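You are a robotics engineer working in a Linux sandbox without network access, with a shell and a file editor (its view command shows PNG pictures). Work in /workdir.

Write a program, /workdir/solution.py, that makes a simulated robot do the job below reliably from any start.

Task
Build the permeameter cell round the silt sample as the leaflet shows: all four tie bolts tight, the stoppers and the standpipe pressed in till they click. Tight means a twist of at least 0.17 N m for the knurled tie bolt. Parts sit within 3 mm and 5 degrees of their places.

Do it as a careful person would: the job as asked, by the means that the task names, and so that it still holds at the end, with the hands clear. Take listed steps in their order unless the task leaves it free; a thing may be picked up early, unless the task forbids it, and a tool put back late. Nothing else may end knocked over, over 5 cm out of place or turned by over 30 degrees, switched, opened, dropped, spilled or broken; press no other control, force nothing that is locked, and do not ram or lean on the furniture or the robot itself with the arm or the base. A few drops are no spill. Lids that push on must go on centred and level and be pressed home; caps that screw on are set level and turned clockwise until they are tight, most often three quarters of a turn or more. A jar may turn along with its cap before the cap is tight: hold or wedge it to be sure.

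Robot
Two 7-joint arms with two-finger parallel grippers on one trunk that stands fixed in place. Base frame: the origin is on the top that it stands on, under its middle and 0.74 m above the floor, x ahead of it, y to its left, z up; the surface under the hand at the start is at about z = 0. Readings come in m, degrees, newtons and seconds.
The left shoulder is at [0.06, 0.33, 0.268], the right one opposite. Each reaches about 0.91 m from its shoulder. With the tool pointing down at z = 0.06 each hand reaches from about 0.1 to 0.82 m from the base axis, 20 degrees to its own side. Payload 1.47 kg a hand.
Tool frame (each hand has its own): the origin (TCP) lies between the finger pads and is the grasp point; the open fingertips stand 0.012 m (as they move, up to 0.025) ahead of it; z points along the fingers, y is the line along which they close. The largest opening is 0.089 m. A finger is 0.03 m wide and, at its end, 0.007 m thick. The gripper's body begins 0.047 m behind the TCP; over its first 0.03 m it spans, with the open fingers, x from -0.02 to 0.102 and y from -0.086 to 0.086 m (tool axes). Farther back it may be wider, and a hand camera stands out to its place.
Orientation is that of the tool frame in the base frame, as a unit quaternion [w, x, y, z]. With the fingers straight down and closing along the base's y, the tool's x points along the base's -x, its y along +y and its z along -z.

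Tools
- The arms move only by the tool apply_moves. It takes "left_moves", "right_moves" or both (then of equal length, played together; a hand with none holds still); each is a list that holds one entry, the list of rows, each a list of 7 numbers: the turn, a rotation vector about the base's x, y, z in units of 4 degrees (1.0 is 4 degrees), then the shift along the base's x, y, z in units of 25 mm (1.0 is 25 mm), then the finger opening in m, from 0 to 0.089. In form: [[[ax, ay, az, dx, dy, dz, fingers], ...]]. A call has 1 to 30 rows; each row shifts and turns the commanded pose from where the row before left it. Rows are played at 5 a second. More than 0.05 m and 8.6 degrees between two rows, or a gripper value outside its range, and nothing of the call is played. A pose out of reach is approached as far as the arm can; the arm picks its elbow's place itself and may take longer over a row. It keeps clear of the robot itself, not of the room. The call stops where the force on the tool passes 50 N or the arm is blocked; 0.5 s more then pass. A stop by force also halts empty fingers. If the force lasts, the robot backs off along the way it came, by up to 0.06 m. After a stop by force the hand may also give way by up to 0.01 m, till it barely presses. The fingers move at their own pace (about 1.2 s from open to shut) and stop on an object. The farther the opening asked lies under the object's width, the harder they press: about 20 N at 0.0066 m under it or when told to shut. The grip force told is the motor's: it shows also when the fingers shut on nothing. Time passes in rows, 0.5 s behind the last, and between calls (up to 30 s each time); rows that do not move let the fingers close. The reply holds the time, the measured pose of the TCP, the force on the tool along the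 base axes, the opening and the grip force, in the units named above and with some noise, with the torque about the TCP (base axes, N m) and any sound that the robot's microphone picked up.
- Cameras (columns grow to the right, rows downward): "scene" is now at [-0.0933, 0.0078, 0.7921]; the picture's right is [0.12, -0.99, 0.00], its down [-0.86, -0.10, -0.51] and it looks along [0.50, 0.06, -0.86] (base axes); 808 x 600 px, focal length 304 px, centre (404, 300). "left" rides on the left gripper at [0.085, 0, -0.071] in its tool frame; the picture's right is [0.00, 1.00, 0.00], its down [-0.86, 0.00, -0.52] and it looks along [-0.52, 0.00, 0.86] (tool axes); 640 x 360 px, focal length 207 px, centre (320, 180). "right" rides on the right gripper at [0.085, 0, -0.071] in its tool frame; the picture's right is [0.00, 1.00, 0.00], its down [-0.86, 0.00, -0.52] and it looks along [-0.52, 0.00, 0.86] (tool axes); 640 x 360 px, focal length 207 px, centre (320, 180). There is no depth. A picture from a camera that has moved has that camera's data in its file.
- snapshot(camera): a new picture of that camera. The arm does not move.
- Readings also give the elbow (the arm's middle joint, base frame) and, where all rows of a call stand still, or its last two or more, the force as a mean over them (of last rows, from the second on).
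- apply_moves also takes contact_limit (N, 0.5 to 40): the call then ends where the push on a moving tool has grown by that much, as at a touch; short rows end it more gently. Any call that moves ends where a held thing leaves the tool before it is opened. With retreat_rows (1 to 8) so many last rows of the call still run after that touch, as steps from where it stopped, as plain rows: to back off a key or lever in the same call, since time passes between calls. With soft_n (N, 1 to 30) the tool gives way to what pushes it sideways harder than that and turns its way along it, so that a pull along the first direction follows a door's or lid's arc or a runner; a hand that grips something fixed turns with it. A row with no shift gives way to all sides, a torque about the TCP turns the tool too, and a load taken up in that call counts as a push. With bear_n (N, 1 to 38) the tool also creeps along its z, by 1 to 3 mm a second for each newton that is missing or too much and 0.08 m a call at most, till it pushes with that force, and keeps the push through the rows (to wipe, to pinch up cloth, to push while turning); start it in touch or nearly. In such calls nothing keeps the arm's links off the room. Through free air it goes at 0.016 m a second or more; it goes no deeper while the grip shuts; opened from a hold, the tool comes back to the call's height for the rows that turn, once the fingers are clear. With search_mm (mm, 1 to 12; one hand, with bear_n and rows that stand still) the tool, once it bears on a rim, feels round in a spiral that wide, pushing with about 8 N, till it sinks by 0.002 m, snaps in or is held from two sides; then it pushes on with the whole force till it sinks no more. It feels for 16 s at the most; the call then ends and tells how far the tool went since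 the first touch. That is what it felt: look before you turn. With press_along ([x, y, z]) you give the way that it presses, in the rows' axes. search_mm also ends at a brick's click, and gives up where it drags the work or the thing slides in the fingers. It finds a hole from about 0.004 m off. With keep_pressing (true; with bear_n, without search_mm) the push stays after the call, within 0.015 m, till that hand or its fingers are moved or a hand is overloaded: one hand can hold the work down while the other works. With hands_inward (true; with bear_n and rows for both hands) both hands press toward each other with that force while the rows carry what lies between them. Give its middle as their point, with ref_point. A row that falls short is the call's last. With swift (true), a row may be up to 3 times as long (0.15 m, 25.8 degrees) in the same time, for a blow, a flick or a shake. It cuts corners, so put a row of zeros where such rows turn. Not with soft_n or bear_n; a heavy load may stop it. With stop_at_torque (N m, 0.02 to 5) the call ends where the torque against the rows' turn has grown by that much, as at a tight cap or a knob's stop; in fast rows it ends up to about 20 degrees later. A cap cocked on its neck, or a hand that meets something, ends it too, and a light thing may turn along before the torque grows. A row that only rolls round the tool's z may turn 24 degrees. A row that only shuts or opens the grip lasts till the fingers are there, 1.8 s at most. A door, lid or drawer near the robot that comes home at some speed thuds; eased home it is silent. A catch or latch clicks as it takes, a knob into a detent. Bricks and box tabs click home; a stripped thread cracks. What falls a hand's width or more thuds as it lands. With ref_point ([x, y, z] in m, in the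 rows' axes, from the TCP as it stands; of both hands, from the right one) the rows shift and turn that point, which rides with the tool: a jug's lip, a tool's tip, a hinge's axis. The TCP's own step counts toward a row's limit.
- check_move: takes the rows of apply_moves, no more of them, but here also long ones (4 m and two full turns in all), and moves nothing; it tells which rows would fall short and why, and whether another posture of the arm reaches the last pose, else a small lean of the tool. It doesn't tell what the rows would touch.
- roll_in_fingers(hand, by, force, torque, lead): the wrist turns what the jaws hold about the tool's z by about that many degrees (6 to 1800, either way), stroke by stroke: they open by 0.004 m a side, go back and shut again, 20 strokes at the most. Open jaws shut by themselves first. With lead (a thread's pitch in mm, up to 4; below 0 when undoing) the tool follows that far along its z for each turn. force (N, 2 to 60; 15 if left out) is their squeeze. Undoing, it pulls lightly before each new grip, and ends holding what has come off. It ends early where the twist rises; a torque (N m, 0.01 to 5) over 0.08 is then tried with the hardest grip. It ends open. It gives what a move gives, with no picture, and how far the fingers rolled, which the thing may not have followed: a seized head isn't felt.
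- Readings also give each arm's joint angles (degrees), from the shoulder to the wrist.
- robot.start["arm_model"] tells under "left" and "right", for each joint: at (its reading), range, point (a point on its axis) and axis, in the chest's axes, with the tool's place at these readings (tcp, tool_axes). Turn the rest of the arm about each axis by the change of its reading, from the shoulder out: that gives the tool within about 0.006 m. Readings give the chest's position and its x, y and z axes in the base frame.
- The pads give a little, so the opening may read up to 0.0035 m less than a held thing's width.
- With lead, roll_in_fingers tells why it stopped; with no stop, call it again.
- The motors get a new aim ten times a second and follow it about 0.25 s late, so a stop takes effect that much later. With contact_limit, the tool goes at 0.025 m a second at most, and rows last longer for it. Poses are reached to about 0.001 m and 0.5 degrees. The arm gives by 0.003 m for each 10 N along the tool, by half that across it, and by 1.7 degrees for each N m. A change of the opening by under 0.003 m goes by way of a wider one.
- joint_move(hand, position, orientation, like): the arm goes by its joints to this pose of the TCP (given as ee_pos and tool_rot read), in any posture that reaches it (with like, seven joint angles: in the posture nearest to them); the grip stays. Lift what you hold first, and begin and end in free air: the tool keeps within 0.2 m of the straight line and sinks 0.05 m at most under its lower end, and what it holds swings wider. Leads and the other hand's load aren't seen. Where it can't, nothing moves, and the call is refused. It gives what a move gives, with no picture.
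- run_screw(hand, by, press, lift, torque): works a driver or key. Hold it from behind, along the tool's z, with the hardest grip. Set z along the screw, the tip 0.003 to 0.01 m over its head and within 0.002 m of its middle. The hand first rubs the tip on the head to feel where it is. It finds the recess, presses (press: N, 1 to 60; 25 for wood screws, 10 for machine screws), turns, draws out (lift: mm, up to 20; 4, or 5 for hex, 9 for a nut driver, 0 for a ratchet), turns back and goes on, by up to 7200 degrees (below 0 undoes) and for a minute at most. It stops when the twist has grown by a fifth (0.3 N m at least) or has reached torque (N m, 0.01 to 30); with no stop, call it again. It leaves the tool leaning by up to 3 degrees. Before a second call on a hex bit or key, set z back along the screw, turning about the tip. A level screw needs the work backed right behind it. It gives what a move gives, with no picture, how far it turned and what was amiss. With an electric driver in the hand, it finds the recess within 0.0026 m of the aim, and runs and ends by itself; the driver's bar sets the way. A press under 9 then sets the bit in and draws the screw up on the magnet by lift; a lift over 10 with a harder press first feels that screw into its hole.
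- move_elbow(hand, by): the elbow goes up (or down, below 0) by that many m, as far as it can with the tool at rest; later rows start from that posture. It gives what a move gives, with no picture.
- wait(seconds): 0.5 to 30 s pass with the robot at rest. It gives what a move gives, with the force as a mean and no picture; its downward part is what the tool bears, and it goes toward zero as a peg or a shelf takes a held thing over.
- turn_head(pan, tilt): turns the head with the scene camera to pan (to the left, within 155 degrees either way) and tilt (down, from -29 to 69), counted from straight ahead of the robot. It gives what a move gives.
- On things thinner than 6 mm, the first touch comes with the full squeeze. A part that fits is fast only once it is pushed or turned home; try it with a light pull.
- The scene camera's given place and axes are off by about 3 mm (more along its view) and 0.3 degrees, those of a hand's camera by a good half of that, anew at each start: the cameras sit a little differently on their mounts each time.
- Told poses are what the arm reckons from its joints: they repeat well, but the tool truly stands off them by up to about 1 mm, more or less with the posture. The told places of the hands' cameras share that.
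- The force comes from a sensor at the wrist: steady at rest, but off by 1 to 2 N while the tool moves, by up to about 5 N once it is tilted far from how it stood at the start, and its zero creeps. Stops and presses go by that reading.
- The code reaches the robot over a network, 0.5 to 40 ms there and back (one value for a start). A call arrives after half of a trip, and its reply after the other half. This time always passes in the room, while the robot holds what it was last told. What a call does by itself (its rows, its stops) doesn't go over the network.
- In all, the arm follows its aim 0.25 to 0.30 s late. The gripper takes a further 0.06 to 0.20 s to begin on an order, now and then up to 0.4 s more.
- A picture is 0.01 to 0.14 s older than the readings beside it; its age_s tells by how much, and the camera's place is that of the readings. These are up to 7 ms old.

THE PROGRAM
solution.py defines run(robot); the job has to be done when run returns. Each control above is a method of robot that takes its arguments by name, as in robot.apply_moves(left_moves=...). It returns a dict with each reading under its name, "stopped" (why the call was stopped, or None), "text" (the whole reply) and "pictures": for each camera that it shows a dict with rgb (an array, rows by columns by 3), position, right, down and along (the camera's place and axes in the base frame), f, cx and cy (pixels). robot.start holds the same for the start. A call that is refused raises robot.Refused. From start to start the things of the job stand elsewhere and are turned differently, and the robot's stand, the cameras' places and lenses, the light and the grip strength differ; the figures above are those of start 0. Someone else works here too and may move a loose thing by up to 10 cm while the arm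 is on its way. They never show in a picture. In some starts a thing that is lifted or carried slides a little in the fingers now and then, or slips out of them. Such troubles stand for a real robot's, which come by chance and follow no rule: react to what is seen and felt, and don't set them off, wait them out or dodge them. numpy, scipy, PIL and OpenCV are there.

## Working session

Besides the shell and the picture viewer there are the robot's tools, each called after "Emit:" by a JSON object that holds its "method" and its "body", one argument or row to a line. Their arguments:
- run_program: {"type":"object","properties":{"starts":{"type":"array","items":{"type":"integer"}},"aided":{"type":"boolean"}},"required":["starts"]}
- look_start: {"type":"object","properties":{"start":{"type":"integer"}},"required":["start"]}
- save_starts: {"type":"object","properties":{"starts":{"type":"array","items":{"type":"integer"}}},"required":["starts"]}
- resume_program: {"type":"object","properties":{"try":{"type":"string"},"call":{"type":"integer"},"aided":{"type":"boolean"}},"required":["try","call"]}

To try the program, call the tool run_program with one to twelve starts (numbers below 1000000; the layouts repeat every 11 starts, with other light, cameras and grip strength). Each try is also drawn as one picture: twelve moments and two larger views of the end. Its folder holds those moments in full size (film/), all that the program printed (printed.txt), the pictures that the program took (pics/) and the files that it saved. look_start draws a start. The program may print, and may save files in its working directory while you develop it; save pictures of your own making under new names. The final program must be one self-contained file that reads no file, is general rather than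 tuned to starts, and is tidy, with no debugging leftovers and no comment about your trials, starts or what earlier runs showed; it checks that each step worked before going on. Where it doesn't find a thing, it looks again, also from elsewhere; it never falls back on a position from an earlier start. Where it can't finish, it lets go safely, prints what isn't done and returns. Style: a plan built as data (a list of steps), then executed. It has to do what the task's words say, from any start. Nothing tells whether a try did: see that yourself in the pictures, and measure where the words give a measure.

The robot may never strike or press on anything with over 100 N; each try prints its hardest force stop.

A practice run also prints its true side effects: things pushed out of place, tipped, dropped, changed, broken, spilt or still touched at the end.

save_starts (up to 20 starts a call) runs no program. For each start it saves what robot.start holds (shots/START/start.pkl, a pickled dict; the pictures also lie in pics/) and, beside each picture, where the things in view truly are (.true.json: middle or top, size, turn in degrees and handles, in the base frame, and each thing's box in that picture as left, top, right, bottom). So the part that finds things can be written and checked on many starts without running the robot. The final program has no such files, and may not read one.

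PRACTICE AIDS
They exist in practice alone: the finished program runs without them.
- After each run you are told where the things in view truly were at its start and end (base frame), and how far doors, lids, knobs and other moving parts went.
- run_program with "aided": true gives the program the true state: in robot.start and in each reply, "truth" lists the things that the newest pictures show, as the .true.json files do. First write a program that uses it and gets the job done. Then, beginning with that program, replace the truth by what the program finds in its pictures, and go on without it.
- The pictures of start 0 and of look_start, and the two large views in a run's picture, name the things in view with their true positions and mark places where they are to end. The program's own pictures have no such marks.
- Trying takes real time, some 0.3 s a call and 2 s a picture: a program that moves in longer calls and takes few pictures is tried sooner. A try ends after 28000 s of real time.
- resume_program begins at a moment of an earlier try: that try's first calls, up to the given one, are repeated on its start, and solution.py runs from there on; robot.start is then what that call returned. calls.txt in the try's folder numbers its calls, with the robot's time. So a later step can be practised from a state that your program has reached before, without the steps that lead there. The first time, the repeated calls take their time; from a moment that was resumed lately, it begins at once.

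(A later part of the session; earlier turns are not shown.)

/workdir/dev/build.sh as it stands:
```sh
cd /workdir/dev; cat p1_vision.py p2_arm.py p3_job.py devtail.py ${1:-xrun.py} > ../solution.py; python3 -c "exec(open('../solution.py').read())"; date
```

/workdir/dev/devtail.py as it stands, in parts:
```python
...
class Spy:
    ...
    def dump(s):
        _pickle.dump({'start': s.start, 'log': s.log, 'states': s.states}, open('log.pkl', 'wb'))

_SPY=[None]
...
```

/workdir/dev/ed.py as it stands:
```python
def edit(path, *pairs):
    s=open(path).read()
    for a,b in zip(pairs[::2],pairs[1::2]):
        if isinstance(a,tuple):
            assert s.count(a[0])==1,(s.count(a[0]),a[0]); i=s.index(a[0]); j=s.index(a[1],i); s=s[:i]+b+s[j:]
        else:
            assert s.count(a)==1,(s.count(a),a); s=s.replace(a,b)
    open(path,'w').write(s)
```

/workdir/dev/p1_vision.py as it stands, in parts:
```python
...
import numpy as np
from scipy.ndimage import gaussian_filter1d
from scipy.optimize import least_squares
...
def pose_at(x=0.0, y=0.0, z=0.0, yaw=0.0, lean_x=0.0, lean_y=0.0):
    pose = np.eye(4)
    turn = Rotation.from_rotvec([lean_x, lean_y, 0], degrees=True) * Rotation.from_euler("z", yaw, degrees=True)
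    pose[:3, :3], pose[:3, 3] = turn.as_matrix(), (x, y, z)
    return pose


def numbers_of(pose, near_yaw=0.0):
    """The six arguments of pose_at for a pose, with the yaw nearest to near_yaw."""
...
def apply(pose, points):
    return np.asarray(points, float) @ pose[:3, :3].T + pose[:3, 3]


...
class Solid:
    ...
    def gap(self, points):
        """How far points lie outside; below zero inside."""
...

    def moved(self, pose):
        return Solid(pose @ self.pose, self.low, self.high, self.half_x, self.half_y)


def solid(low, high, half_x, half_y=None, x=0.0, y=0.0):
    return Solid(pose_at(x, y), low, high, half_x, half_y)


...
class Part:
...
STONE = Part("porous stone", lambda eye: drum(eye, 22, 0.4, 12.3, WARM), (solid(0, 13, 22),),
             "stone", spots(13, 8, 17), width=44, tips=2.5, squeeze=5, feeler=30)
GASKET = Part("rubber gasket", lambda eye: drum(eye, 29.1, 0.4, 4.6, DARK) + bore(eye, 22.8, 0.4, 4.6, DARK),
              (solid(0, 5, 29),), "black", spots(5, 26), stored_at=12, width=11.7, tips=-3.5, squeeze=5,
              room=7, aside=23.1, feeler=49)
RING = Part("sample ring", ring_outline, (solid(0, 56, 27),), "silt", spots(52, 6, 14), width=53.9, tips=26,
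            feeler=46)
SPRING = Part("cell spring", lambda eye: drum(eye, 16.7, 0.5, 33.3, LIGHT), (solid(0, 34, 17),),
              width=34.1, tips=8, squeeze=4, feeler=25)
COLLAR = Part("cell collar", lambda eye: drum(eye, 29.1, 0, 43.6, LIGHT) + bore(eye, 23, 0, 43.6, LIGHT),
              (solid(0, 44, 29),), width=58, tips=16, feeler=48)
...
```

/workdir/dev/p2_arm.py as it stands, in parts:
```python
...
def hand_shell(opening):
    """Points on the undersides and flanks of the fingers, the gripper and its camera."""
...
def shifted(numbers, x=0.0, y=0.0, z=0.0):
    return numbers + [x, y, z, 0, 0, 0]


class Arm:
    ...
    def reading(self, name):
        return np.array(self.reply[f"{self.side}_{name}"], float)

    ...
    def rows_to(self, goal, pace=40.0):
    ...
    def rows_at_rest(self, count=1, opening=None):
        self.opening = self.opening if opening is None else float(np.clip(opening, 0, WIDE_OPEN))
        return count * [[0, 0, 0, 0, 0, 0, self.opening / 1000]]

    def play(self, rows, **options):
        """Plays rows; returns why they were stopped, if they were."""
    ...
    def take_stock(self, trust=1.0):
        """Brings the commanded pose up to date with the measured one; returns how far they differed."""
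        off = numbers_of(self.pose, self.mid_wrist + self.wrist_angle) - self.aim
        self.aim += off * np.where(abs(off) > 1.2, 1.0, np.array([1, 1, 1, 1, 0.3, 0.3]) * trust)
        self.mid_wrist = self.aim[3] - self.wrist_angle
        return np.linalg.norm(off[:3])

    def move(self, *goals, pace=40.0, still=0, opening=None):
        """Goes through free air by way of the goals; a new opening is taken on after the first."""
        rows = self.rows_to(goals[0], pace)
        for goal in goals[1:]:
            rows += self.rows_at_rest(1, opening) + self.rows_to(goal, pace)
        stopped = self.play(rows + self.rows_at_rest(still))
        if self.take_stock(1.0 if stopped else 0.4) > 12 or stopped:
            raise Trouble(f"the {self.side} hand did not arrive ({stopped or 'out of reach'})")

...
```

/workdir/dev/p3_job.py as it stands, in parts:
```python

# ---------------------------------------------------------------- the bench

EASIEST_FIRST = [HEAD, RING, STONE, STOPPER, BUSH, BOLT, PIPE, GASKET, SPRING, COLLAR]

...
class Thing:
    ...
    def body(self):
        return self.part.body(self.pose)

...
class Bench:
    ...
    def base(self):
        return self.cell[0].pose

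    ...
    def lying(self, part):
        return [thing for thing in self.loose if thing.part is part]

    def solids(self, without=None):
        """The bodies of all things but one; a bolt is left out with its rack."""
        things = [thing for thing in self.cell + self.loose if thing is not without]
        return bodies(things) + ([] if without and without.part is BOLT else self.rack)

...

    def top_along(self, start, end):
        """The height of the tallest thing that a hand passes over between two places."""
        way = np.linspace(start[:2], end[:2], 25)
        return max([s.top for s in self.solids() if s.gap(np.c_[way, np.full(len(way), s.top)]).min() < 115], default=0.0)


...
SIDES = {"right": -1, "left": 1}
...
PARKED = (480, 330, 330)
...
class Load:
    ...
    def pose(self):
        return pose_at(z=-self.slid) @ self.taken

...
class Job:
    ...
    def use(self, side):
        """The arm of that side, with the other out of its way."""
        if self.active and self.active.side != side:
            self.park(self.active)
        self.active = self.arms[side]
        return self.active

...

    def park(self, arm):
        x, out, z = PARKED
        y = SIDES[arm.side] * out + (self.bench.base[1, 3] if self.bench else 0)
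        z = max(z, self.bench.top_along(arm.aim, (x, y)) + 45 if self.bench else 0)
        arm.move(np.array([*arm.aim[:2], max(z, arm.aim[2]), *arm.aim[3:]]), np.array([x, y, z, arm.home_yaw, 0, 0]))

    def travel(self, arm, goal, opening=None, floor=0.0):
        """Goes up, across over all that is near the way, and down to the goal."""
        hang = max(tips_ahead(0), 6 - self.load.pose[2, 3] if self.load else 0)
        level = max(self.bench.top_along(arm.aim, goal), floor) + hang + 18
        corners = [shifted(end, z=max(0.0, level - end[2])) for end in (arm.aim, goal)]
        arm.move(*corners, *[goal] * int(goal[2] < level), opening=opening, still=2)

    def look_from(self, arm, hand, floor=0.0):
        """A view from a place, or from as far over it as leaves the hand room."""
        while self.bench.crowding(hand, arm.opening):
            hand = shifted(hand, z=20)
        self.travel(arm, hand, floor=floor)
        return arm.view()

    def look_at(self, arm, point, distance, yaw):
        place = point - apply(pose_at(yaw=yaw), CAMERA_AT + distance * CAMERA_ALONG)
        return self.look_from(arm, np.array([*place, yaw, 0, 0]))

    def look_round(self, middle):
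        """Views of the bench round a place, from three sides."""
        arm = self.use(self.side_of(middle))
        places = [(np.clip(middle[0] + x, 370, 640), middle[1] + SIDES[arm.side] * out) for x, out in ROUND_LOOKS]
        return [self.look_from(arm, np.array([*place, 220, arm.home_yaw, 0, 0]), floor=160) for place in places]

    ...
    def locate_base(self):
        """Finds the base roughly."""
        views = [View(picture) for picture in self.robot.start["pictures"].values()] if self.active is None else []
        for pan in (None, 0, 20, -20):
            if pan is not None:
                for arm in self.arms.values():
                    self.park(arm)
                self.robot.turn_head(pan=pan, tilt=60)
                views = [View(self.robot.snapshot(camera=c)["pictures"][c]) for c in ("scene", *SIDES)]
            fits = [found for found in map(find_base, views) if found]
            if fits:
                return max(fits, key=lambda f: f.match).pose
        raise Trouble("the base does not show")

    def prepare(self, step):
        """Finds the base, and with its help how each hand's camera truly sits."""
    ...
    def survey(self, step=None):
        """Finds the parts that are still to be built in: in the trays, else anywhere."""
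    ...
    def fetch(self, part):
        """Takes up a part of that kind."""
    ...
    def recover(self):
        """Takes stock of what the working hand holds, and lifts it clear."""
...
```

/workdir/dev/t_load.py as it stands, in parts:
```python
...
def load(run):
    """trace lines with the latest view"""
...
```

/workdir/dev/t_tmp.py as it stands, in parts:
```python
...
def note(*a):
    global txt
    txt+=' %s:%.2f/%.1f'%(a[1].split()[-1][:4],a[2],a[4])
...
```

```bash
cd /workdir/runs; short(){ sed 's/np.float64//g; s/array//g; s/ \+/ /g' | cut -c1-${1:-200}; }; echo; sed -n '/STEP stand the spring/,$p' 019_start23/trace.txt | grep "#" | short | head -40; echo; sed -n '/STEP lay the lower stone/,$p' 019_start33/trace.txt | grep "#" | grep -v found | short 170 | head -50
```

```text
 # STEP stand the spring
 # close look cell spring 0.72 [ 429.71 -357.19 4. 0. ] 0.6 (([ 429.65, -357.74, 36.41, -172.5 , 0. , 0. ]), 0.0)
 # taken [ 0.89 -0. -31.9 -0.11 0. -0.1 ] 33.300000000000004 shown -0.3
 # TROUBLE the right hand did not arrive (stopped in row 8 (right hand): the held thing left the tool; the commanded pose is now the measured one)
 # STEP stand the spring
 # TROUBLE the cell spring slipped out of the fingers
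 # STEP stand the spring
 # look for cell spring [510.46 -40.68] [((0.43), ([ 494.94, -144.19, 20. ])), ((0.42), ([610.97, 140.57, 4. ])), ((0.41), ([649.75, 126.6 , 4. ]))]
 # pinned cell spring [ 478.53 -130.29 27.86 0. 0. 0. ] 0.26 0.26 1.0
 # pinned cell spring [611.53 155.63 2.74 0. 0. 0. ] 0.32 0.32 1.0
 # pinned cell spring [650.27 135.18 2.14 0. 0. 0. ] 0.27 0.27 1.0
 # found head plate 0.9 [575.76 238.34] 2.2
 # found stopper 1.0 [426.39 242.94] -0.9
 # found stopper 1.0 [424.52 182.94] -0.9
 # found bolt bush 0.98 [488.59 322.18] -0.2
 # found bolt bush 0.96 [486.81 268.15] 0.2
 # found bolt bush 0.91 [485.15 214.07] 0.1
 # found bolt bush 0.85 [483.55 160.21] -0.3
 # found tie bolt 0.99 [352.46 218.9 ] -1.1
 # found tie bolt 0.98 [354.1 272.44] -1.1
 # found tie bolt 0.95 [350.65 165.11] -1.3
 # found tie bolt 0.85 [355.79 326.23] -1.4
 # found standpipe 0.85 [427.75 303.07] 0.6
 # found cell collar 0.9 [ 354.6 -301.43] -0.6
 # look for cell spring [470. 239.17] [((0.53), ([276.9 , 55.97, 20. ])), ((0.24), ([399.91, 326.3 , 20. ])), ((0.23), ([329.3 , 87.36, 4. ]))]
 # pinned cell spring [261.26 39.89 10.38 0. 0. 0. ] 0.51 0.51 1.0
 # close look cell spring 0.36 [261.29 40.27 10.38 0. ] 0.4 (([261.26, 39.89, 42.79, 187.5 , 0. , 0. ]), 0.0)
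 # TROUBLE the fingers met something on their way round the cell spring
 # STEP stand the spring
 # pinned cell spring [244.87 42.37 8.8 0. 0. 0. ] 0.44 0.44 1.0
 # TROUBLE the cell spring is not where it was
 # STEP stand the spring
 # look for cell spring [261.29 40.27] [((0.58), ([251.93, 43.26, 20. ])), ((0.56), ([129.27, -88.61, 20. ])), ((0.52), ([111.72, 104.06, 4. ]))]
 # pinned cell spring [250.13 46.75 10.86 0. 0. 0. ] 0.45 0.45 1.0
 # TROUBLE the right hand did not arrive (stopped in row 12 (right hand): the arm was blocked (upper arm on something outside); the commanded pose is now the measured one)
 # STEP withdraw

 # STEP lay the lower stone
 # close look porous stone 0.7 [ 590.88 -289.93 4. 0. ] 0.7 (([ 591.53, -289.99, 29.94, -172.5 , 0. , 0. ]), 0.0)
 # taken [ 0.74 -0. -25.9 0.02 0. -0.24] 43.3 shown -0.2
 # TROUBLE the right hand did not arrive (stopped in row 14 (right hand): the held thing left the tool; the commanded pose is now the measured one)
 # STEP lay the lower stone
 # look for porous stone [481.13 -91.15] [((0.34), ([ 536.29, -192.88, 20. ])), ((0.16), ([ 281.74, -288.66, 4. ])), ((0.04), ([299.91, 88.87, 20. ]))]
 # look for porous stone [ 470. -368.25] [((0.86), ([ 584.4, -394.5, 20. ])), ((0.2), ([ 530.85, -198.73, 20. ])), ((0.2), ([ 272.21, -404.63, 4. ]))]
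 # pinned porous stone [ 583.62 -394.03 5.11 0. 0. 0. ] 0.95 0.95 0.89
 # close look porous stone 0.75 [ 582.3 -393.53 4. 0. ] 0.6 (([ 582.76, -393.85, 29.94, -195. , 0. , 0. ]), (16.24761884563808))
 # taken [ 0.18 -0. -25.7 0.02 0. -0.05] 43.3 shown 0.3
 # slid 0.6
 # cell base [478.55 -88.01 0. 106.57] [0.56 1.03 0. 0.17] 0.98 0.59
 # lined up [ 0.16 -0.23 14.2 ]
 # lowered True 1.0 [-0.5 -0.1 0.9]
 # placed porous stone [-0.19 -0.95 0. 0. ] 0.77 1.0
 # STEP put on the lower gasket
 # close look rubber gasket 0.71 [ 513.11 -283.53 12. 0. ] 1.1 (([ 536.97, -286.08, 33.41, -94.63, 0. , 0. ]), 0.0)
 # taken [ -0.1 -23.1 -21.11 -0.04 0. -0.32] 11.5 shown -0.4
 # slid -0.3
 # cell base [478.71 -87.92 -0. 106.48] [ 0.04 -0.18 -0. -0.09] 1.0 0.72
 # lined up [-0.29 0.18 19.05]
 # lowered True 11.8 [-0.4 -0.1 1. ]
 # placed rubber gasket [-0.42 -0.8 -0.01 0. ] 0.76 0.86
 # probed rubber gasket True -1.1
 # STEP stand the sample ring
 # close look sample ring 0.55 [ 431.89 -277.89 4. 0. ] 0.9 (([ 432.73, -278.28, 51.99, -172.5 , 0. , 0. ]), 0.0)
 # taken [ 0.8 -0. -47.5 -101.86 0. -0.24] 52.900000000000006 shown 0.2
 # slid -0.1
 # cell base [478.69 -87.54 0. 106.61] [ 0.37 -0.09 0. 0.13] 1.0 0.63
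 # lined up [-0.14 -0.1 13.9 ]
 # lowered True 0.2 [ 0.1 0.1 -2.9]
 # placed sample ring [-0.51 -1.08 0. 0. ] 0.72 1.0
 # STEP lay the upper stone
 # close look porous stone 0.0 [ 583.62 -394.03 4. 0. ] 0.0 (([ 583.62, -394.03, 29.94, -172.5 , 0. , 0. ]), 0.0)
 # pinned porous stone [ 583.62 -394.03 4. 0. 0. 0. ] 0.0 0.0 0.0
 # TROUBLE the porous stone is not where it was
 # STEP lay the upper stone
 # look for porous stone [ 583.62 -394.03] [((0.25), ([ 526.86, -202.35, 20. ]))]
 # look for porous stone [ 470. -367.54] [((0.21), ([ 523.24, -191.92, 4. ])), ((0.18), ([ 289.7, -396.2, 20. ])), ((0.15), ([ 277.39, -359.99, 4. ]))]
 # look for porous stone [470. 192.46] [((0.16), ([264.13, 21.45, 4. ])), ((0.0), ([280.91, 161.97, 20. ])), (0.0, ([286.07, 80.44, 4. ]))]
 # look for porous stone [ 470. -197.54] [((0.32), ([ 536.48, -194.92, 20. ])), ((0.05), ([ 274.58, -379.86, 4. ]))]
 # look for porous stone [470. 22.46] [((0.16), ([268.97, 47.78, 20. ])), ((0.03), ([306.74, 65.58, 20. ])), ((0.01), ([280.06, 97.53, 20. ]))]
 # look for porous stone [ 600. -367.54] [((0.27), ([ 518.23, -190.26, 4. ]))]
 # look for porous stone [600. 192.46] []
 # look for porous stone [ 470. -517.54] [((0.28), ([ 449.46, -692.49, 4. ])), ((0.24), ([ 289.25, -404.31, 20. ]))]
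 # look for porous stone [470. 342.46] [((0.07), ([261.05, 220.32, 4. ])), (0.0, ([270.91, 158.44, 4. ]))]
 # TROUBLE no porous stone is to be seen
 # STEP lay the upper stone
 # look for porous stone [470. 192.46] [((0.15), ([288.55, 29.62, 20. ])), ((0.1), ([268.1 , 177.27, 20. ])), (0.0, ([287.11, 126.77, 4. ]))]
 # look for porous stone [ 470. -367.54] [((0.22), ([ 273.68, -371.8 , 4. ])), ((0.19), ([ 529.71, -199.6 , 20. ])), ((0.19), ([ 271.67, -405.31, 4. ]))]
```

```bash
cd /workdir/dev; cat geo.py | sed -n '/def sheet/,/^def /p' | head -30; grep -h "# slid" ../runs/019*/trace.txt | awk '{print $3}' | sort -n | awk '{a[NR]=$1} END{print NR; for(i=1;i<=6;i++) printf a[i]" "; print ""; for(i=NR-12;i<=NR;i++) printf a[i]" "}'; echo; grep -n "# slid [2-9]" ../runs/019*/trace.txt | cut -c9-; python3 - <<'E'
import pickle
for run,name,a,b in (('019_start23','spring',116,200),('019_start33','stone',35,60),('019_start29','stone',34,50),('019_start29','collar',177,200),('019_start38','collar',100,200)):
    D=pickle.load(open(f'../runs/{run}/log.pkl','rb')); prev=None; print(run)
    for n,nm,kw,r in D['log']:
        if a<=n<=b:
            T=[(t['centre'],t['tilt']) for t in r.get('truth') or [] if name in t['name']]
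            if T and T!=prev: print('  ',n,round(r.get('time_s',0),1),T); prev=T
print([t for t in r['truth']][:1])
E
```

```text
def sheet(paths,out,cols=2,scale=1,crop=None):
    ims=[Image.open(p) if isinstance(p,str) else Image.fromarray(p) for p in paths]
    if crop: ims=[m.crop(crop) for m in ims]
    w=int(max(m.width for m in ims)*scale);h=int(max(m.height for m in ims)*scale)
    W=Image.new('RGB',(w*cols,h*((len(ims)+cols-1)//cols)))
    for i,m in enumerate(ims): W.paste(m.resize((int(m.width*scale),int(m.height*scale)),Image.LANCZOS),((i%cols)*w,(i//cols)*h))
    W.save(out)
def grid(img,res,step=0.01,w=None,h=None,label=None):
190
-1.5 -1.3 -1.0 -1.0 -0.9 -0.9 
0.9 0.9 0.9 1.0 1.0 1.0 1.1 1.1 1.3 1.4 1.8 4.0 4.0 
019_start30/trace.txt:187:   # slid 4.0
019_start31/trace.txt:188:   # slid 4.0
019_start23
   116 0 [([0.429, -0.358, 0.021], 0)]
   117 192.6 [([0.428, -0.358, 0.047], 0)]
   118 194.8 [([0.437, -0.402, 0.021], 90)]
019_start33
   35 0 [([0.592, -0.29, 0.011], 0), ([0.584, -0.395, 0.011], 0)]
   36 86.5 [([0.591, -0.29, 0.035], 0), ([0.584, -0.395, 0.011], 0)]
   37 89.8 [([0.532, -0.196, 0.022], 90), ([0.584, -0.395, 0.011], 0)]
019_start29
   34 0 [([0.588, -0.284, 0.011], 0), ([0.581, -0.387, 0.011], 0)]
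   35 84.2 [([0.589, -0.284, 0.035], 0), ([0.581, -0.387, 0.011], 0)]
   36 86.8 [([0.54, -0.194, 0.013], 18), ([0.581, -0.387, 0.011], 0)]
019_start29
   177 0 [([0.347, -0.32, 0.026], 0)]
   178 267.6 [([0.346, -0.32, 0.051], 0)]
   179 269.6 [([0.344, -0.306, 0.026], 0)]
   198 307.1 [([0.345, -0.306, 0.026], 0)]
   200 308.3 [([0.345, -0.306, 0.051], 0)]
019_start38
   100 175.7 [([0.339, -0.082, 0.026], 0)]
   141 231.8 [([0.397, -0.147, 0.026], 0)]
   143 235.4 [([0.4, -0.15, 0.026], 0)]
   167 280.6 [([0.4, -0.151, 0.026], 0)]
   169 281.8 [([0.4, -0.152, 0.051], 0)]
   170 286.0 [([0.474, 0.167, 0.167], 0)]
   172 286.8 [([0.475, 0.167, 0.161], 0)]
   173 289.8 [([0.476, 0.167, 0.113], 0)]
[{'name': 'permeameter base', 'centre': [0.473, 0.179, 0.017], 'size': [0.172, 0.116, 0.033], 'yaw': 102.0, 'tilt': 0, 'foot_top_z': [0.0, 0.033]}]
```

```bash
cd /workdir/dev; sed -n '/^13[5-9] \|^14[0-3] /p' ../runs/019_start38/trace.txt | cut -c1-120; grep -n "STEP" ../runs/019_start38/trace.txt | sed -n 8,11p; sed -n 180,190p ../runs/019_start30/trace.txt | grep "#" | cut -c1-100; python3 - <<'E'
from ed import edit
edit('p1_vision.py',
"""    def moved(self, pose):""","""    def underside(self):
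        \"\"\"Points that cover its lower face.\"\"\"
        spans = [np.linspace(-half, half, 2 + int(half / 6)) for half in (self.half_x, self.half_y or self.half_x)]
        return apply(self.pose, [(x, y, self.low) for x in spans[0] for y in spans[1]])

    def moved(self, pose):""")
edit('p3_job.py',
("    def top_along","# ------"),'''    def clear_heights(self, hands, points, floor):
        """For some places of a hand: how high it must be for points that ride with it to pass over all things."""
        riding = np.array([apply(pose_at(*hand[:2], 0, *hand[3:]), points) for hand in hands])
        under = np.full(riding.shape[:2], float(floor))
        for s in self.solids():
            near = s.gap(riding * [1, 1, 0] + [0, 0, s.top]) < CLEARANCE
            under[near] = np.maximum(under[near], s.top)
        return (under - riding[..., 2]).max(1) + CLEARANCE

    def way(self, start, goal, points, floor):
        """Places on a way that rises straight up, keeps just clear of all things, and comes straight down."""
        count = int(np.ceil(max(np.hypot(*(goal - start)[:2]) / 30, (abs(goal - start)[3:]).sum() / 7.9, 1)))
        places = np.linspace(start, goal, 3 * count + 1)
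        heights = maximum_filter1d(self.clear_heights(places, points, floor), 9, mode="nearest")
        heights[[0, -1]] = np.maximum(heights[[0, -1]], (start[2], goal[2]))
        places[:, 2] = np.minimum(np.maximum.accumulate(heights), np.maximum.accumulate(heights[::-1])[::-1])
        places[:, 2] = maximum_filter1d(places[:, 2], 3, mode="nearest")
        return [*places[::3], *[goal] * int(places[-1, 2] > goal[2])]


''',
"EASIEST_FIRST = [","CLEARANCE = 15\nTRAY_RIM, LOW_PARTS, TALL_PARTS = 18, 62, 160       # the heights of what may stand anywhere\nEASIEST_FIRST = [",
("    def park(self","    def look_from"),'''    def park(self, arm):
        x, out, z = PARKED
        self.travel(arm, np.array([x, SIDES[arm.side] * out + self.bench.base[1, 3], z, arm.home_yaw, 0, 0]), floor=TALL_PARTS)

    def travel(self, arm, goal, opening=None, floor=LOW_PARTS):
        """Goes to the goal over all that is in the way; a load is carried low, so that it can't fall far."""
        points = np.vstack([hand_shell(arm.opening), hand_shell(opening or arm.opening)])
        if self.load:
            points, floor = np.vstack([points, *[s.underside() for s in self.load.thing.part.body(self.load.pose)]]), TRAY_RIM
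        arm.move(*self.bench.way(arm.aim, goal, points, floor), opening=opening, still=2)

''',
"def look_from(self, arm, hand, floor=0.0):","def look_from(self, arm, hand, floor=LOW_PARTS):",
"0, 0]), floor=160) for place","0, 0]), TALL_PARTS) for place",
"""                for arm in self.arms.values():
                    self.park(arm)
                self.robot.turn_head""","""                for arm in self.arms.values():
                    arm.move(np.array([*arm.aim[:2], PARKED[2], *arm.aim[3:]]),
                             np.array([*np.multiply(PARKED, (1, SIDES[arm.side], 1)), arm.home_yaw, 0, 0]))
                self.robot.turn_head""",
)
edit('p1_vision.py',"import gaussian_filter1d","import gaussian_filter1d, maximum_filter1d")
edit('p2_arm.py',
"""        rows = self.rows_to(goals[0], pace)
        for goal in goals[1:]:
            rows += self.rows_at_rest(1, opening) + self.rows_to(goal, pace)
""","""        rows = self.rows_to(goals[0], pace) + self.rows_at_rest(len(goals) > 1, opening)
        for goal in goals[1:-1]:
            rows += self.rows_to(goal, pace)
        if len(goals) > 1:
            rows += self.rows_at_rest(len(goals) > 2) + self.rows_to(goals[-1], pace)
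""")
E
cat > x8.py <<'E'

def run(robot):
    spy=_SPY[0]=Spy(robot); job=Job(spy)
    rng=np.random.default_rng(int(abs(robot.start['left_joint angles'][0]*1000+np.asarray(robot.start['pictures']['scene']['rgb']).sum()))%2**31)
    try:
        job.prepare(None); job.survey()
        arm=job.use('left'); b=job.bench.base[:3,3]
        def J(tag): note('J',tag,arm.reply['time_s'],arm.reading('joint angles'),1000*arm.reading('elbow'),numbers_of(arm.pose,arm.aim[3])-arm.aim)
        job.travel(arm,np.array([b[0],b[1]-50,200,arm.home_yaw,0,0]),floor=160); J('there')
        half=rng.choice([90,110,130,150]); note('half',half)
        for k in range(2):
            for s in (1,-1): arm.move(np.array([*arm.aim[:3],arm.mid_wrist+s*half,0,0])); J('stroke')
        arm.move(np.array([*arm.aim[:3],arm.mid_wrist,0,0])); J('mid')
        arm.reply=spy.move_elbow(hand='left',by=0.2); J('elbow up'); note(arm.reply['text'][-200:].replace('\n','|'))
        arm.take_stock(); arm.move(shifted(arm.aim,z=5)); J('after')
        parts=[STONE,GASKET,RING,STONE,SPRING,COLLAR]; names={STONE:'stone',GASKET:'gasket',RING:'ring',SPRING:'spring',COLLAR:'collar'}
        for part in parts:
            try:
                job.todo=[]; job.fetch(part); arm=job.load.arm; load=job.load
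                floor=rng.choice([18,18,70,100]); goal=np.array([b[0],b[1],100-load.pose[2,3],arm.aim[3],0,0])
                pts=np.vstack([hand_shell(arm.opening),*[s.underside() for s in part.body(load.pose)]])
                rows=[r for g in job.bench.way(arm.aim,goal,pts,floor) for r in arm.rows_to(g)]
                k=rng.integers(2,len(rows)-2)
                for r in rows[k:]: r[6]=(part.width+12)/1000
                arm.opening=part.width+12; arm.play(rows); arm.take_stock(); job.load=None
                arm.play(arm.rows_at_rest(5)); mid=(arm.aim[:2]+load.thing.pose[:2,3])/2
                note('DROPPED',part.name,floor,k,len(rows),mid)
                arm.move(shifted(arm.aim,z=60),shifted(arm.aim,z=61),opening=89)
                job.look_round(mid); T=[t for t in spy.log[-1][3]['truth']+spy.log[-3][3]['truth']+spy.log[-5][3]['truth'] if names[part] in t['name']]
                T=[t for t in T if all(np.linalg.norm(1000*np.array(t['centre'][:2])-o.pose[:2,3])>8 for o in job.bench.lying(part)+[d for d in job.bench.loose if getattr(d,'was',None) is part])]
                if not T: note('LOST'); continue
                t=T[0]; c=1000*np.array(t['centre']); note('TRUE',t); print(part.name,floor,c.round(),t['tilt'])
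                if c[0]>330 and c[2]>0:
                    arm=job.use('right')
                    for turn in (-75,0,75): job.look_at(arm,c,190,arm.home_yaw+turn)
                note('LOOKED')
                d=Thing(Part('junk',None,(solid(0,1000*t['foot_top_z'][1],30),)),pose_at(*c[:2])); d.was=part; job.bench.loose.append(d)
            except (Trouble,robot.Refused) as e:
                print(part.name,e); job.recover(); job.load=None
    finally: spy.dump()
E
sh build.sh x8.py
```

```text
135 t221 r apply 1  [475.1, 167.6, 127.7, 120.3, 0.1, -0.1] F [0.1, 0.2, 0.2] Tz 0.0 w 45.9 g 0.2 
136 t222 r apply 5  [475.1, 167.2, 172.1, 120.3, 0.1, -0.1] F [0.2, 0.0, 0.2] Tz -0.01 w 45.9 g 0.2 
137 snap right pic 37
138 t225 r apply 6  [475.1, 167.4, 167.9, 120.3, 0.1, -0.1] F [0.0, 0.2, 0.2] Tz 0.02 w 24.9 g 0.1 
139 t226 r apply 4 {'contact_limit': 2.5} [474.7, 167.1, 153.5, 120.3, 0.1, -0.1] F [0.1, 0.0, 1.1] Tz 0.01 w 25.2 g 0.3
140 t227 r apply 1  [475.3, 167.0, 164.9, 120.3, 0.1, -0.1] F [0.0, 0.4, 0.0] Tz 0.0 w 24.9 g 0.1 
141 t232 r apply 16  [339.8, -82.9, 96.3, 187.5, -0.3, -0.0] F [0.0, 0.2, 0.1] Tz 0.0 w 69.9 g 0.0 
142 snap right pic 38
143 t235 r apply 15  [340.9, -87.7, 127.5, 105.0, -0.1, -0.2] F [0.1, 0.2, 0.2] Tz 0.0 w 69.9 g 0.0 
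177:   # STEP stand the spring
217:   # STEP put on the collar
230:   # STEP put on the collar
267:   # STEP put on the head plate
   # taken [  0.47  -0.   -32.2    0.03   0.     0.21] 33.6 shown -0.2
   # slid 4.0
   # cell base [ 448.65  -83.69   -0.   -108.59] [-0.1   0.07 -0.    0.09] 0.91 0.75
   # lined up [0.39 0.33 9.55]
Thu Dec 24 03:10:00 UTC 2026
```

Emit:
{"method": "run_program", "body": {
  "starts": [30,33,35,36,38,39,40,42],
  "aided": true
}}

```text
start 30: the program ran to its end; ended at 339 s after 178 calls; force stops 0; side effects: none; picture: runs/020_start30/film.png
truly, at the start (base frame, m): permeameter base middle [0.453, -0.074, 0.017], turned 71.0 degrees; porous stone middle [0.588, -0.299, 0.011], turned 92.0 degrees; rubber gasket middle [0.51, -0.301, 0.015], turned 92.0 degrees; sample ring middle [0.428, -0.303, 0.032], turned 92.0 degrees; porous stone middle [0.591, -0.403, 0.011], turned 92.0 degrees; rubber gasket middle [0.513, -0.405, 0.015], turned 92.0 degrees; cell spring middle [0.431, -0.407, 0.021], turned 92.0 degrees; cell collar middle [0.352, -0.357, 0.026], turned 92.0 degrees; cell head plate middle [0.575, 0.265, 0.023], turned 89.0 degrees; bolt bush middle [0.483, 0.186, 0.013], turned 89.0 degrees; bolt bush middle [0.484, 0.24, 0.013], turned 89.0 degrees; bolt bush middle [0.485, 0.294, 0.013], turned 89.0 degrees; bolt bush middle [0.487, 0.348, 0.013], turned 89.0 degrees; knurled tie bolt middle [0.349, 0.189, 0.078], turned 89.0 degrees; knurled tie bolt middle [0.35, 0.243, 0.078], turned 89.0 degrees; knurled tie bolt middle [0.351, 0.297, 0.078], turned 89.0 degrees
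truly, at the end (base frame, m): permeameter base middle [0.453, -0.074, 0.017], turned 71.0 degrees; porous stone middle [0.588, -0.299, 0.011], turned 87.0 degrees; rubber gasket middle [0.502, -0.3, 0.014], turned 100.0 degrees; sample ring middle [0.435, -0.249, 0.037], turned 91.0 degrees; porous stone middle [0.55, -0.317, 0.017], turned 88.0 degrees; rubber gasket middle [0.496, -0.319, 0.017], turned 105.0 degrees; cell spring middle [0.44, -0.302, 0.021], turned 5.0 degrees; cell collar middle [0.331, -0.184, 0.022], turned 3.0 degrees; cell head plate middle [0.575, 0.265, 0.023], turned 89.0 degrees; bolt bush middle [0.483, 0.186, 0.013], turned 89.0 degrees; bolt bush middle [0.484, 0.24, 0.013], turned 89.0 degrees; bolt bush middle [0.485, 0.294, 0.013], turned 89.0 degrees; bolt bush middle [0.487, 0.348, 0.013], turned 89.0 degrees; knurled tie bolt middle [0.349, 0.189, 0.078], turned 89.0 degrees; knurled tie bolt middle [0.35, 0.243, 0.078], turned 89.0 degrees; knurled tie bolt middle [0.351, 0.297, 0.078], turned 89.0 degrees
porous stone 18 [ 587. -299.   11.] 0
rubber gasket 100 [ 500. -319.   18.] 23
sample ring 18 [ 435. -249.   37.] 11
porous stone 18 [ 551. -317.   17.] 19
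cell spring 70 [ 440. -302.   21.] 90
cell collar 18 [ 331. -184.   22.] 180

start 33: the program ran to its end; ended at 280 s after 142 calls; force stops 0; side effects: none; picture: runs/020_start33/film.png
truly, at the start (base frame, m): permeameter base middle [0.477, -0.078, 0.017], turned 107.0 degrees; porous stone middle [0.592, -0.291, 0.011], turned 85.0 degrees; rubber gasket middle [0.514, -0.285, 0.015], turned 85.0 degrees; sample ring middle [0.433, -0.278, 0.032], turned 85.0 degrees; porous stone middle [0.584, -0.395, 0.011], turned 85.0 degrees; rubber gasket middle [0.506, -0.389, 0.015], turned 85.0 degrees; cell spring middle [0.424, -0.382, 0.021], turned 85.0 degrees; cell collar middle [0.351, -0.324, 0.026], turned 85.0 degrees; cell head plate middle [0.583, 0.177, 0.023], turned 90.0 degrees; bolt bush middle [0.493, 0.096, 0.013], turned 90.0 degrees; bolt bush middle [0.493, 0.15, 0.013], turned 90.0 degrees; bolt bush middle [0.493, 0.204, 0.013], turned 90.0 degrees; bolt bush middle [0.493, 0.258, 0.013], turned 90.0 degrees; knurled tie bolt middle [0.359, 0.097, 0.078], turned 90.0 degrees; knurled tie bolt middle [0.359, 0.151, 0.078], turned 90.0 degrees; knurled tie bolt middle [0.359, 0.205, 0.078], turned 90.0 degrees
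truly, at the end (base frame, m): permeameter base middle [0.477, -0.078, 0.017], turned 107.0 degrees; porous stone middle [0.565, -0.342, 0.011], turned 83.0 degrees; rubber gasket middle [0.543, -0.249, 0.011], turned 134.0 degrees; sample ring middle [0.448, -0.295, 0.032], turned 87.0 degrees; porous stone middle [0.584, -0.395, 0.011], turned 85.0 degrees; rubber gasket middle [0.506, -0.388, 0.015], turned 85.0 degrees; cell spring middle [0.496, -0.235, 0.02], turned 2.0 degrees; cell collar middle [0.394, -0.259, 0.032], turned 103.0 degrees; cell head plate middle [0.583, 0.177, 0.023], turned 90.0 degrees; bolt bush middle [0.493, 0.096, 0.013], turned 90.0 degrees; bolt bush middle [0.493, 0.15, 0.013], turned 90.0 degrees; bolt bush middle [0.493, 0.204, 0.013], turned 90.0 degrees; bolt bush middle [0.493, 0.258, 0.013], turned 90.0 degrees; knurled tie bolt middle [0.359, 0.097, 0.078], turned 90.0 degrees; knurled tie bolt middle [0.359, 0.151, 0.078], turned 90.0 degrees; knurled tie bolt middle [0.359, 0.205, 0.078], turned 90.0 degrees
porous stone the fingers did not get the porous stone
rubber gasket 100 [ 540. -249.   11.] 9
sample ring 70 [ 448. -295.   32.] 0
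porous stone the fingers met something on their way round the porous stone
cell spring 18 [ 429. -251.   21.] 90
cell collar 70 [ 394. -259.   32.] 90

start 35: the program ran to its end; ended at 336 s after 179 calls; force stops 0; side effects: none; picture: runs/020_start35/film.png
truly, at the start (base frame, m): permeameter base middle [0.511, -0.05, 0.017], turned 60.0 degrees; porous stone middle [0.595, -0.308, 0.011], turned 84.0 degrees; rubber gasket middle [0.518, -0.299, 0.015], turned 84.0 degrees; sample ring middle [0.436, -0.29, 0.032], turned 84.0 degrees; porous stone middle [0.584, -0.411, 0.011], turned 84.0 degrees; rubber gasket middle [0.506, -0.403, 0.015], turned 84.0 degrees; cell spring middle [0.425, -0.394, 0.021], turned 84.0 degrees; cell collar middle [0.353, -0.334, 0.026], turned 84.0 degrees; cell head plate middle [0.575, 0.259, 0.023], turned 84.0 degrees; bolt bush middle [0.477, 0.188, 0.013], turned 84.0 degrees; bolt bush middle [0.483, 0.241, 0.013], turned 84.0 degrees; bolt bush middle [0.488, 0.295, 0.013], turned 84.0 degrees; bolt bush middle [0.494, 0.349, 0.013], turned 84.0 degrees; knurled tie bolt middle [0.344, 0.201, 0.078], turned 84.0 degrees; knurled tie bolt middle [0.35, 0.255, 0.078], turned 84.0 degrees; knurled tie bolt middle [0.355, 0.309, 0.078], turned 84.0 degrees
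truly, at the end (base frame, m): permeameter base middle [0.511, -0.05, 0.017], turned 60.0 degrees; porous stone middle [0.562, -0.218, 0.013], turned 87.0 degrees; rubber gasket middle [0.528, -0.3, 0.013], turned 83.0 degrees; sample ring middle [0.497, -0.192, 0.027], turned -29.0 degrees; porous stone middle [0.572, -0.355, 0.011], turned 90.0 degrees; rubber gasket middle [0.506, -0.403, 0.015], turned 84.0 degrees; cell spring middle [0.435, -0.358, 0.021], turned 78.0 degrees; cell collar middle [0.473, -0.114, 0.043], turned 93.0 degrees; cell head plate middle [0.575, 0.259, 0.023], turned 84.0 degrees; bolt bush middle [0.477, 0.188, 0.013], turned 84.0 degrees; bolt bush middle [0.483, 0.241, 0.013], turned 84.0 degrees; bolt bush middle [0.488, 0.295, 0.013], turned 84.0 degrees; bolt bush middle [0.494, 0.349, 0.013], turned 84.0 degrees; knurled tie bolt middle [0.344, 0.201, 0.078], turned 84.0 degrees; knurled tie bolt middle [0.35, 0.255, 0.078], turned 84.0 degrees; knurled tie bolt middle [0.355, 0.309, 0.078], turned 84.0 degrees
porous stone 18 [ 562. -218.   13.] 19
rubber gasket 100 [ 528. -300.   13.] 14
sample ring 70 [ 467. -175.   27.] 90
porous stone 70 [ 572. -355.   11.] 0
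cell spring 18 [ 435. -358.   21.] 0
cell collar 100 [ 473. -114.   43.] 0

start 36: the program ran to its end; ended at 351 s after 182 calls; force stops 0; side effects: none; picture: runs/020_start36/film.png
truly, at the start (base frame, m): permeameter base middle [0.468, 0.097, 0.017], turned 86.0 degrees; porous stone middle [0.593, -0.153, 0.011], turned 87.0 degrees; rubber gasket middle [0.515, -0.149, 0.015], turned 87.0 degrees; sample ring middle [0.433, -0.144, 0.032], turned 87.0 degrees; porous stone middle [0.587, -0.257, 0.011], turned 87.0 degrees; rubber gasket middle [0.509, -0.253, 0.015], turned 87.0 degrees; cell spring middle [0.427, -0.248, 0.021], turned 87.0 degrees; cell collar middle [0.352, -0.192, 0.026], turned 87.0 degrees; cell head plate middle [0.569, 0.345, 0.023], turned 90.0 degrees; bolt bush middle [0.48, 0.264, 0.013], turned 90.0 degrees; bolt bush middle [0.479, 0.318, 0.013], turned 90.0 degrees; bolt bush middle [0.479, 0.372, 0.013], turned 90.0 degrees; bolt bush middle [0.479, 0.426, 0.013], turned 90.0 degrees; knurled tie bolt middle [0.346, 0.264, 0.078], turned 90.0 degrees; knurled tie bolt middle [0.345, 0.318, 0.078], turned 90.0 degrees; knurled tie bolt middle [0.345, 0.372, 0.078], turned 90.0 degrees
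truly, at the end (base frame, m): permeameter base middle [0.468, 0.097, 0.017], turned 86.0 degrees; porous stone middle [0.564, -0.1, 0.014], turned 84.0 degrees; rubber gasket middle [0.471, 0.006, 0.021], turned 104.0 degrees; sample ring middle [0.474, -0.121, 0.031], turned 16.0 degrees; porous stone middle [0.417, -0.019, 0.007], turned 151.0 degrees; rubber gasket middle [0.509, -0.253, 0.015], turned 87.0 degrees; cell spring middle [0.616, -0.032, 0.017], turned 113.0 degrees; cell collar middle [0.461, 0.07, 0.047], turned 90.0 degrees; cell head plate middle [0.569, 0.345, 0.023], turned 90.0 degrees; bolt bush middle [0.48, 0.264, 0.013], turned 90.0 degrees; bolt bush middle [0.479, 0.318, 0.013], turned 90.0 degrees; bolt bush middle [0.479, 0.372, 0.013], turned 90.0 degrees; bolt bush middle [0.479, 0.426, 0.013], turned 90.0 degrees; knurled tie bolt middle [0.346, 0.264, 0.078], turned 90.0 degrees; knurled tie bolt middle [0.345, 0.318, 0.078], turned 90.0 degrees; knurled tie bolt middle [0.345, 0.372, 0.078], turned 90.0 degrees
porous stone 18 [ 563. -100.   14.] 11
rubber gasket 18 [472.  18.  28.] 31
sample ring 70 [ 474. -121.   31.] 90
porous stone 100 [417. -19.   7.] 180
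cell spring 18 [616. -32.  17.] 0
cell collar 100 [461.  70.  47.] 0

start 38: the program ran to its end; ended at 320 s after 163 calls; force stops 0; side effects: none; picture: runs/020_start38/film.png
truly, at the start (base frame, m): permeameter base middle [0.473, 0.179, 0.017], turned 102.0 degrees; porous stone middle [0.577, -0.027, 0.011], turned 91.0 degrees; rubber gasket middle [0.499, -0.028, 0.015], turned 91.0 degrees; sample ring middle [0.417, -0.029, 0.032], turned 91.0 degrees; porous stone middle [0.578, -0.131, 0.011], turned 91.0 degrees; rubber gasket middle [0.5, -0.132, 0.015], turned 91.0 degrees; cell spring middle [0.418, -0.133, 0.021], turned 91.0 degrees; cell collar middle [0.339, -0.082, 0.026], turned 91.0 degrees; cell head plate middle [0.567, 0.419, 0.023], turned 91.0 degrees; bolt bush middle [0.478, 0.336, 0.013], turned 91.0 degrees; bolt bush middle [0.477, 0.39, 0.013], turned 91.0 degrees; bolt bush middle [0.476, 0.444, 0.013], turned 91.0 degrees; bolt bush middle [0.475, 0.498, 0.013], turned 91.0 degrees; knurled tie bolt middle [0.344, 0.334, 0.078], turned 91.0 degrees; knurled tie bolt middle [0.343, 0.388, 0.078], turned 91.0 degrees; knurled tie bolt middle [0.342, 0.442, 0.078], turned 91.0 degrees
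truly, at the end (base frame, m): permeameter base middle [0.473, 0.179, 0.017], turned 102.0 degrees; porous stone middle [0.492, 0.111, 0.028], turned 96.0 degrees; rubber gasket middle [0.496, 0.033, 0.013], turned -98.0 degrees; sample ring middle [0.445, 0.061, 0.034], turned 94.0 degrees; porous stone middle [0.546, -0.05, 0.011], turned 84.0 degrees; rubber gasket middle [0.5, -0.133, 0.015], turned 91.0 degrees; cell spring middle [0.466, 0.178, 0.04], turned -171.0 degrees; cell collar middle [0.365, -0.037, 0.026], turned 89.0 degrees; cell head plate middle [0.567, 0.419, 0.023], turned 91.0 degrees; bolt bush middle [0.478, 0.336, 0.013], turned 91.0 degrees; bolt bush middle [0.477, 0.39, 0.013], turned 91.0 degrees; bolt bush middle [0.476, 0.444, 0.013], turned 91.0 degrees; bolt bush middle [0.475, 0.498, 0.013], turned 91.0 degrees; knurled tie bolt middle [0.344, 0.334, 0.078], turned 91.0 degrees; knurled tie bolt middle [0.343, 0.388, 0.078], turned 91.0 degrees; knurled tie bolt middle [0.342, 0.442, 0.078], turned 91.0 degrees
porous stone the right hand did not arrive (out of reach)
rubber gasket 70 [495.  35.  13.] 167
sample ring 18 [445.  61.  34.] 16
porous stone 100 [495. 115.  34.] 18
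cell spring 100 [466. 178.  40.] 81
cell collar 18 [365. -37.  26.] 0

start 39: the program ran to its end; ended at 343 s after 176 calls; force stops 0; side effects: cell leaflet is still touched; picture: runs/020_start39/film.png
truly, at the start (base frame, m): permeameter base middle [0.492, 0.056, 0.017], turned 57.0 degrees; porous stone middle [0.598, -0.169, 0.011], turned 89.0 degrees; rubber gasket middle [0.52, -0.168, 0.015], turned 89.0 degrees; sample ring middle [0.438, -0.167, 0.032], turned 89.0 degrees; porous stone middle [0.596, -0.273, 0.011], turned 89.0 degrees; rubber gasket middle [0.518, -0.272, 0.015], turned 89.0 degrees; cell spring middle [0.436, -0.271, 0.021], turned 89.0 degrees; cell collar middle [0.359, -0.217, 0.026], turned 89.0 degrees; cell head plate middle [0.576, 0.368, 0.023], turned 86.0 degrees; bolt bush middle [0.481, 0.293, 0.013], turned 86.0 degrees; bolt bush middle [0.484, 0.347, 0.013], turned 86.0 degrees; bolt bush middle [0.488, 0.401, 0.013], turned 86.0 degrees; bolt bush middle [0.492, 0.455, 0.013], turned 86.0 degrees; knurled tie bolt middle [0.347, 0.302, 0.078], turned 86.0 degrees; knurled tie bolt middle [0.351, 0.356, 0.078], turned 86.0 degrees; knurled tie bolt middle [0.354, 0.41, 0.078], turned 86.0 degrees
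truly, at the end (base frame, m): permeameter base middle [0.492, 0.056, 0.017], turned 57.0 degrees; porous stone middle [0.53, -0.015, 0.019], turned 80.0 degrees; rubber gasket middle [0.513, -0.096, 0.013], turned 93.0 degrees; sample ring middle [0.331, -0.001, 0.027], turned -34.0 degrees; porous stone middle [0.552, -0.146, 0.011], turned 86.0 degrees; rubber gasket middle [0.518, -0.272, 0.015], turned 89.0 degrees; cell spring middle [0.457, -0.139, 0.021], turned 86.0 degrees; cell collar middle [0.391, -0.148, 0.026], turned 87.0 degrees; cell head plate middle [0.576, 0.368, 0.023], turned 86.0 degrees; bolt bush middle [0.481, 0.293, 0.013], turned 86.0 degrees; bolt bush middle [0.484, 0.347, 0.013], turned 86.0 degrees; bolt bush middle [0.488, 0.401, 0.013], turned 86.0 degrees; bolt bush middle [0.492, 0.455, 0.013], turned 86.0 degrees; knurled tie bolt middle [0.347, 0.302, 0.078], turned 86.0 degrees; knurled tie bolt middle [0.351, 0.356, 0.078], turned 86.0 degrees; knurled tie bolt middle [0.354, 0.41, 0.078], turned 86.0 degrees
porous stone 18 [530. -15.  19.] 41
rubber gasket 18 [513. -96.  13.] 22
sample ring 18 [331.  -1.  27.] 90
porous stone 70 [ 552. -146.   11.] 0
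cell spring 18 [ 457. -139.   21.] 0
cell collar 18 [ 391. -148.   26.] 0

start 40: the program ran to its end; ended at 301 s after 153 calls; force stops 0; side effects: none; picture: runs/020_start40/film.png
truly, at the start (base frame, m): permeameter base middle [0.428, -0.027, 0.017], turned 72.0 degrees; porous stone middle [0.588, -0.284, 0.011], turned 86.0 degrees; rubber gasket middle [0.51, -0.278, 0.015], turned 86.0 degrees; sample ring middle [0.428, -0.273, 0.032], turned 86.0 degrees; porous stone middle [0.581, -0.387, 0.011], turned 86.0 degrees; rubber gasket middle [0.503, -0.382, 0.015], turned 86.0 degrees; cell spring middle [0.421, -0.376, 0.021], turned 86.0 degrees; cell collar middle [0.347, -0.319, 0.026], turned 86.0 degrees; cell head plate middle [0.571, 0.245, 0.023], turned 86.0 degrees; bolt bush middle [0.475, 0.171, 0.013], turned 86.0 degrees; bolt bush middle [0.479, 0.225, 0.013], turned 86.0 degrees; bolt bush middle [0.483, 0.278, 0.013], turned 86.0 degrees; bolt bush middle [0.487, 0.332, 0.013], turned 86.0 degrees; knurled tie bolt middle [0.341, 0.181, 0.078], turned 86.0 degrees; knurled tie bolt middle [0.345, 0.235, 0.078], turned 86.0 degrees; knurled tie bolt middle [0.35, 0.289, 0.078], turned 86.0 degrees
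truly, at the end (base frame, m): permeameter base middle [0.428, -0.027, 0.017], turned 72.0 degrees; porous stone middle [0.497, -0.146, 0.007], turned 88.0 degrees; rubber gasket middle [0.525, -0.133, 0.011], turned 129.0 degrees; sample ring middle [0.427, -0.189, 0.036], turned 86.0 degrees; porous stone middle [0.54, -0.295, 0.011], turned 85.0 degrees; rubber gasket middle [0.503, -0.382, 0.015], turned 86.0 degrees; cell spring middle [0.372, -0.406, 0.021], turned 86.0 degrees; cell collar middle [0.328, -0.198, 0.04], turned 89.0 degrees; cell head plate middle [0.571, 0.245, 0.023], turned 86.0 degrees; bolt bush middle [0.475, 0.171, 0.013], turned 86.0 degrees; bolt bush middle [0.479, 0.225, 0.013], turned 86.0 degrees; bolt bush middle [0.483, 0.278, 0.013], turned 86.0 degrees; bolt bush middle [0.487, 0.332, 0.013], turned 86.0 degrees; knurled tie bolt middle [0.341, 0.181, 0.078], turned 86.0 degrees; knurled tie bolt middle [0.345, 0.235, 0.078], turned 86.0 degrees; knurled tie bolt middle [0.35, 0.289, 0.078], turned 86.0 degrees
porous stone 18 [ 497. -146.    7.] 0
rubber gasket 100 [ 525. -133.   11.] 163
sample ring 18 [ 427. -189.   36.] 23
porous stone 100 [ 540. -295.   11.] 0
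cell spring the cell spring is not where it was
cell collar 18 [ 328. -198.   40.] 91

start 42: the program ran to its end; ended at 331 s after 169 calls; force stops 0; side effects: none; picture: runs/020_start42/film.png
truly, at the start (base frame, m): permeameter base middle [0.415, -0.042, 0.017], turned 72.0 degrees; porous stone middle [0.586, -0.263, 0.011], turned 93.0 degrees; rubber gasket middle [0.508, -0.267, 0.015], turned 93.0 degrees; sample ring middle [0.426, -0.271, 0.032], turned 93.0 degrees; porous stone middle [0.591, -0.367, 0.011], turned 93.0 degrees; rubber gasket middle [0.513, -0.371, 0.015], turned 93.0 degrees; cell spring middle [0.431, -0.375, 0.021], turned 93.0 degrees; cell collar middle [0.35, -0.326, 0.026], turned 93.0 degrees; cell head plate middle [0.57, 0.205, 0.023], turned 90.0 degrees; bolt bush middle [0.481, 0.124, 0.013], turned 90.0 degrees; bolt bush middle [0.48, 0.178, 0.013], turned 90.0 degrees; bolt bush middle [0.48, 0.232, 0.013], turned 90.0 degrees; bolt bush middle [0.48, 0.286, 0.013], turned 90.0 degrees; knurled tie bolt middle [0.347, 0.123, 0.078], turned 90.0 degrees; knurled tie bolt middle [0.346, 0.177, 0.078], turned 90.0 degrees; knurled tie bolt middle [0.346, 0.231, 0.078], turned 90.0 degrees
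truly, at the end (base frame, m): permeameter base middle [0.415, -0.042, 0.017], turned 72.0 degrees; porous stone middle [0.469, -0.104, 0.019], turned 79.0 degrees; rubber gasket middle [0.48, -0.113, 0.02], turned 0.0 degrees; sample ring middle [0.419, -0.184, 0.035], turned 90.0 degrees; porous stone middle [0.506, -0.223, 0.016], turned 88.0 degrees; rubber gasket middle [0.513, -0.371, 0.015], turned 93.0 degrees; cell spring middle [0.423, -0.253, 0.021], turned 90.0 degrees; cell collar middle [0.328, -0.136, 0.028], turned -110.0 degrees; cell head plate middle [0.57, 0.205, 0.023], turned 90.0 degrees; bolt bush middle [0.481, 0.124, 0.013], turned 90.0 degrees; bolt bush middle [0.48, 0.178, 0.013], turned 90.0 degrees; bolt bush middle [0.48, 0.232, 0.013], turned 90.0 degrees; bolt bush middle [0.48, 0.286, 0.013], turned 90.0 degrees; knurled tie bolt middle [0.347, 0.123, 0.078], turned 90.0 degrees; knurled tie bolt middle [0.346, 0.177, 0.078], turned 90.0 degrees; knurled tie bolt middle [0.346, 0.231, 0.078], turned 90.0 degrees
porous stone 18 [ 468. -104.   19.] 42
rubber gasket 18 [ 480. -113.   20.] 40
sample ring 18 [ 419. -184.   35.] 18
porous stone 18 [ 506. -223.   16.] 15
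cell spring 70 [ 423. -253.   21.] 0
cell collar 70 [ 328. -136.   28.] 90
```

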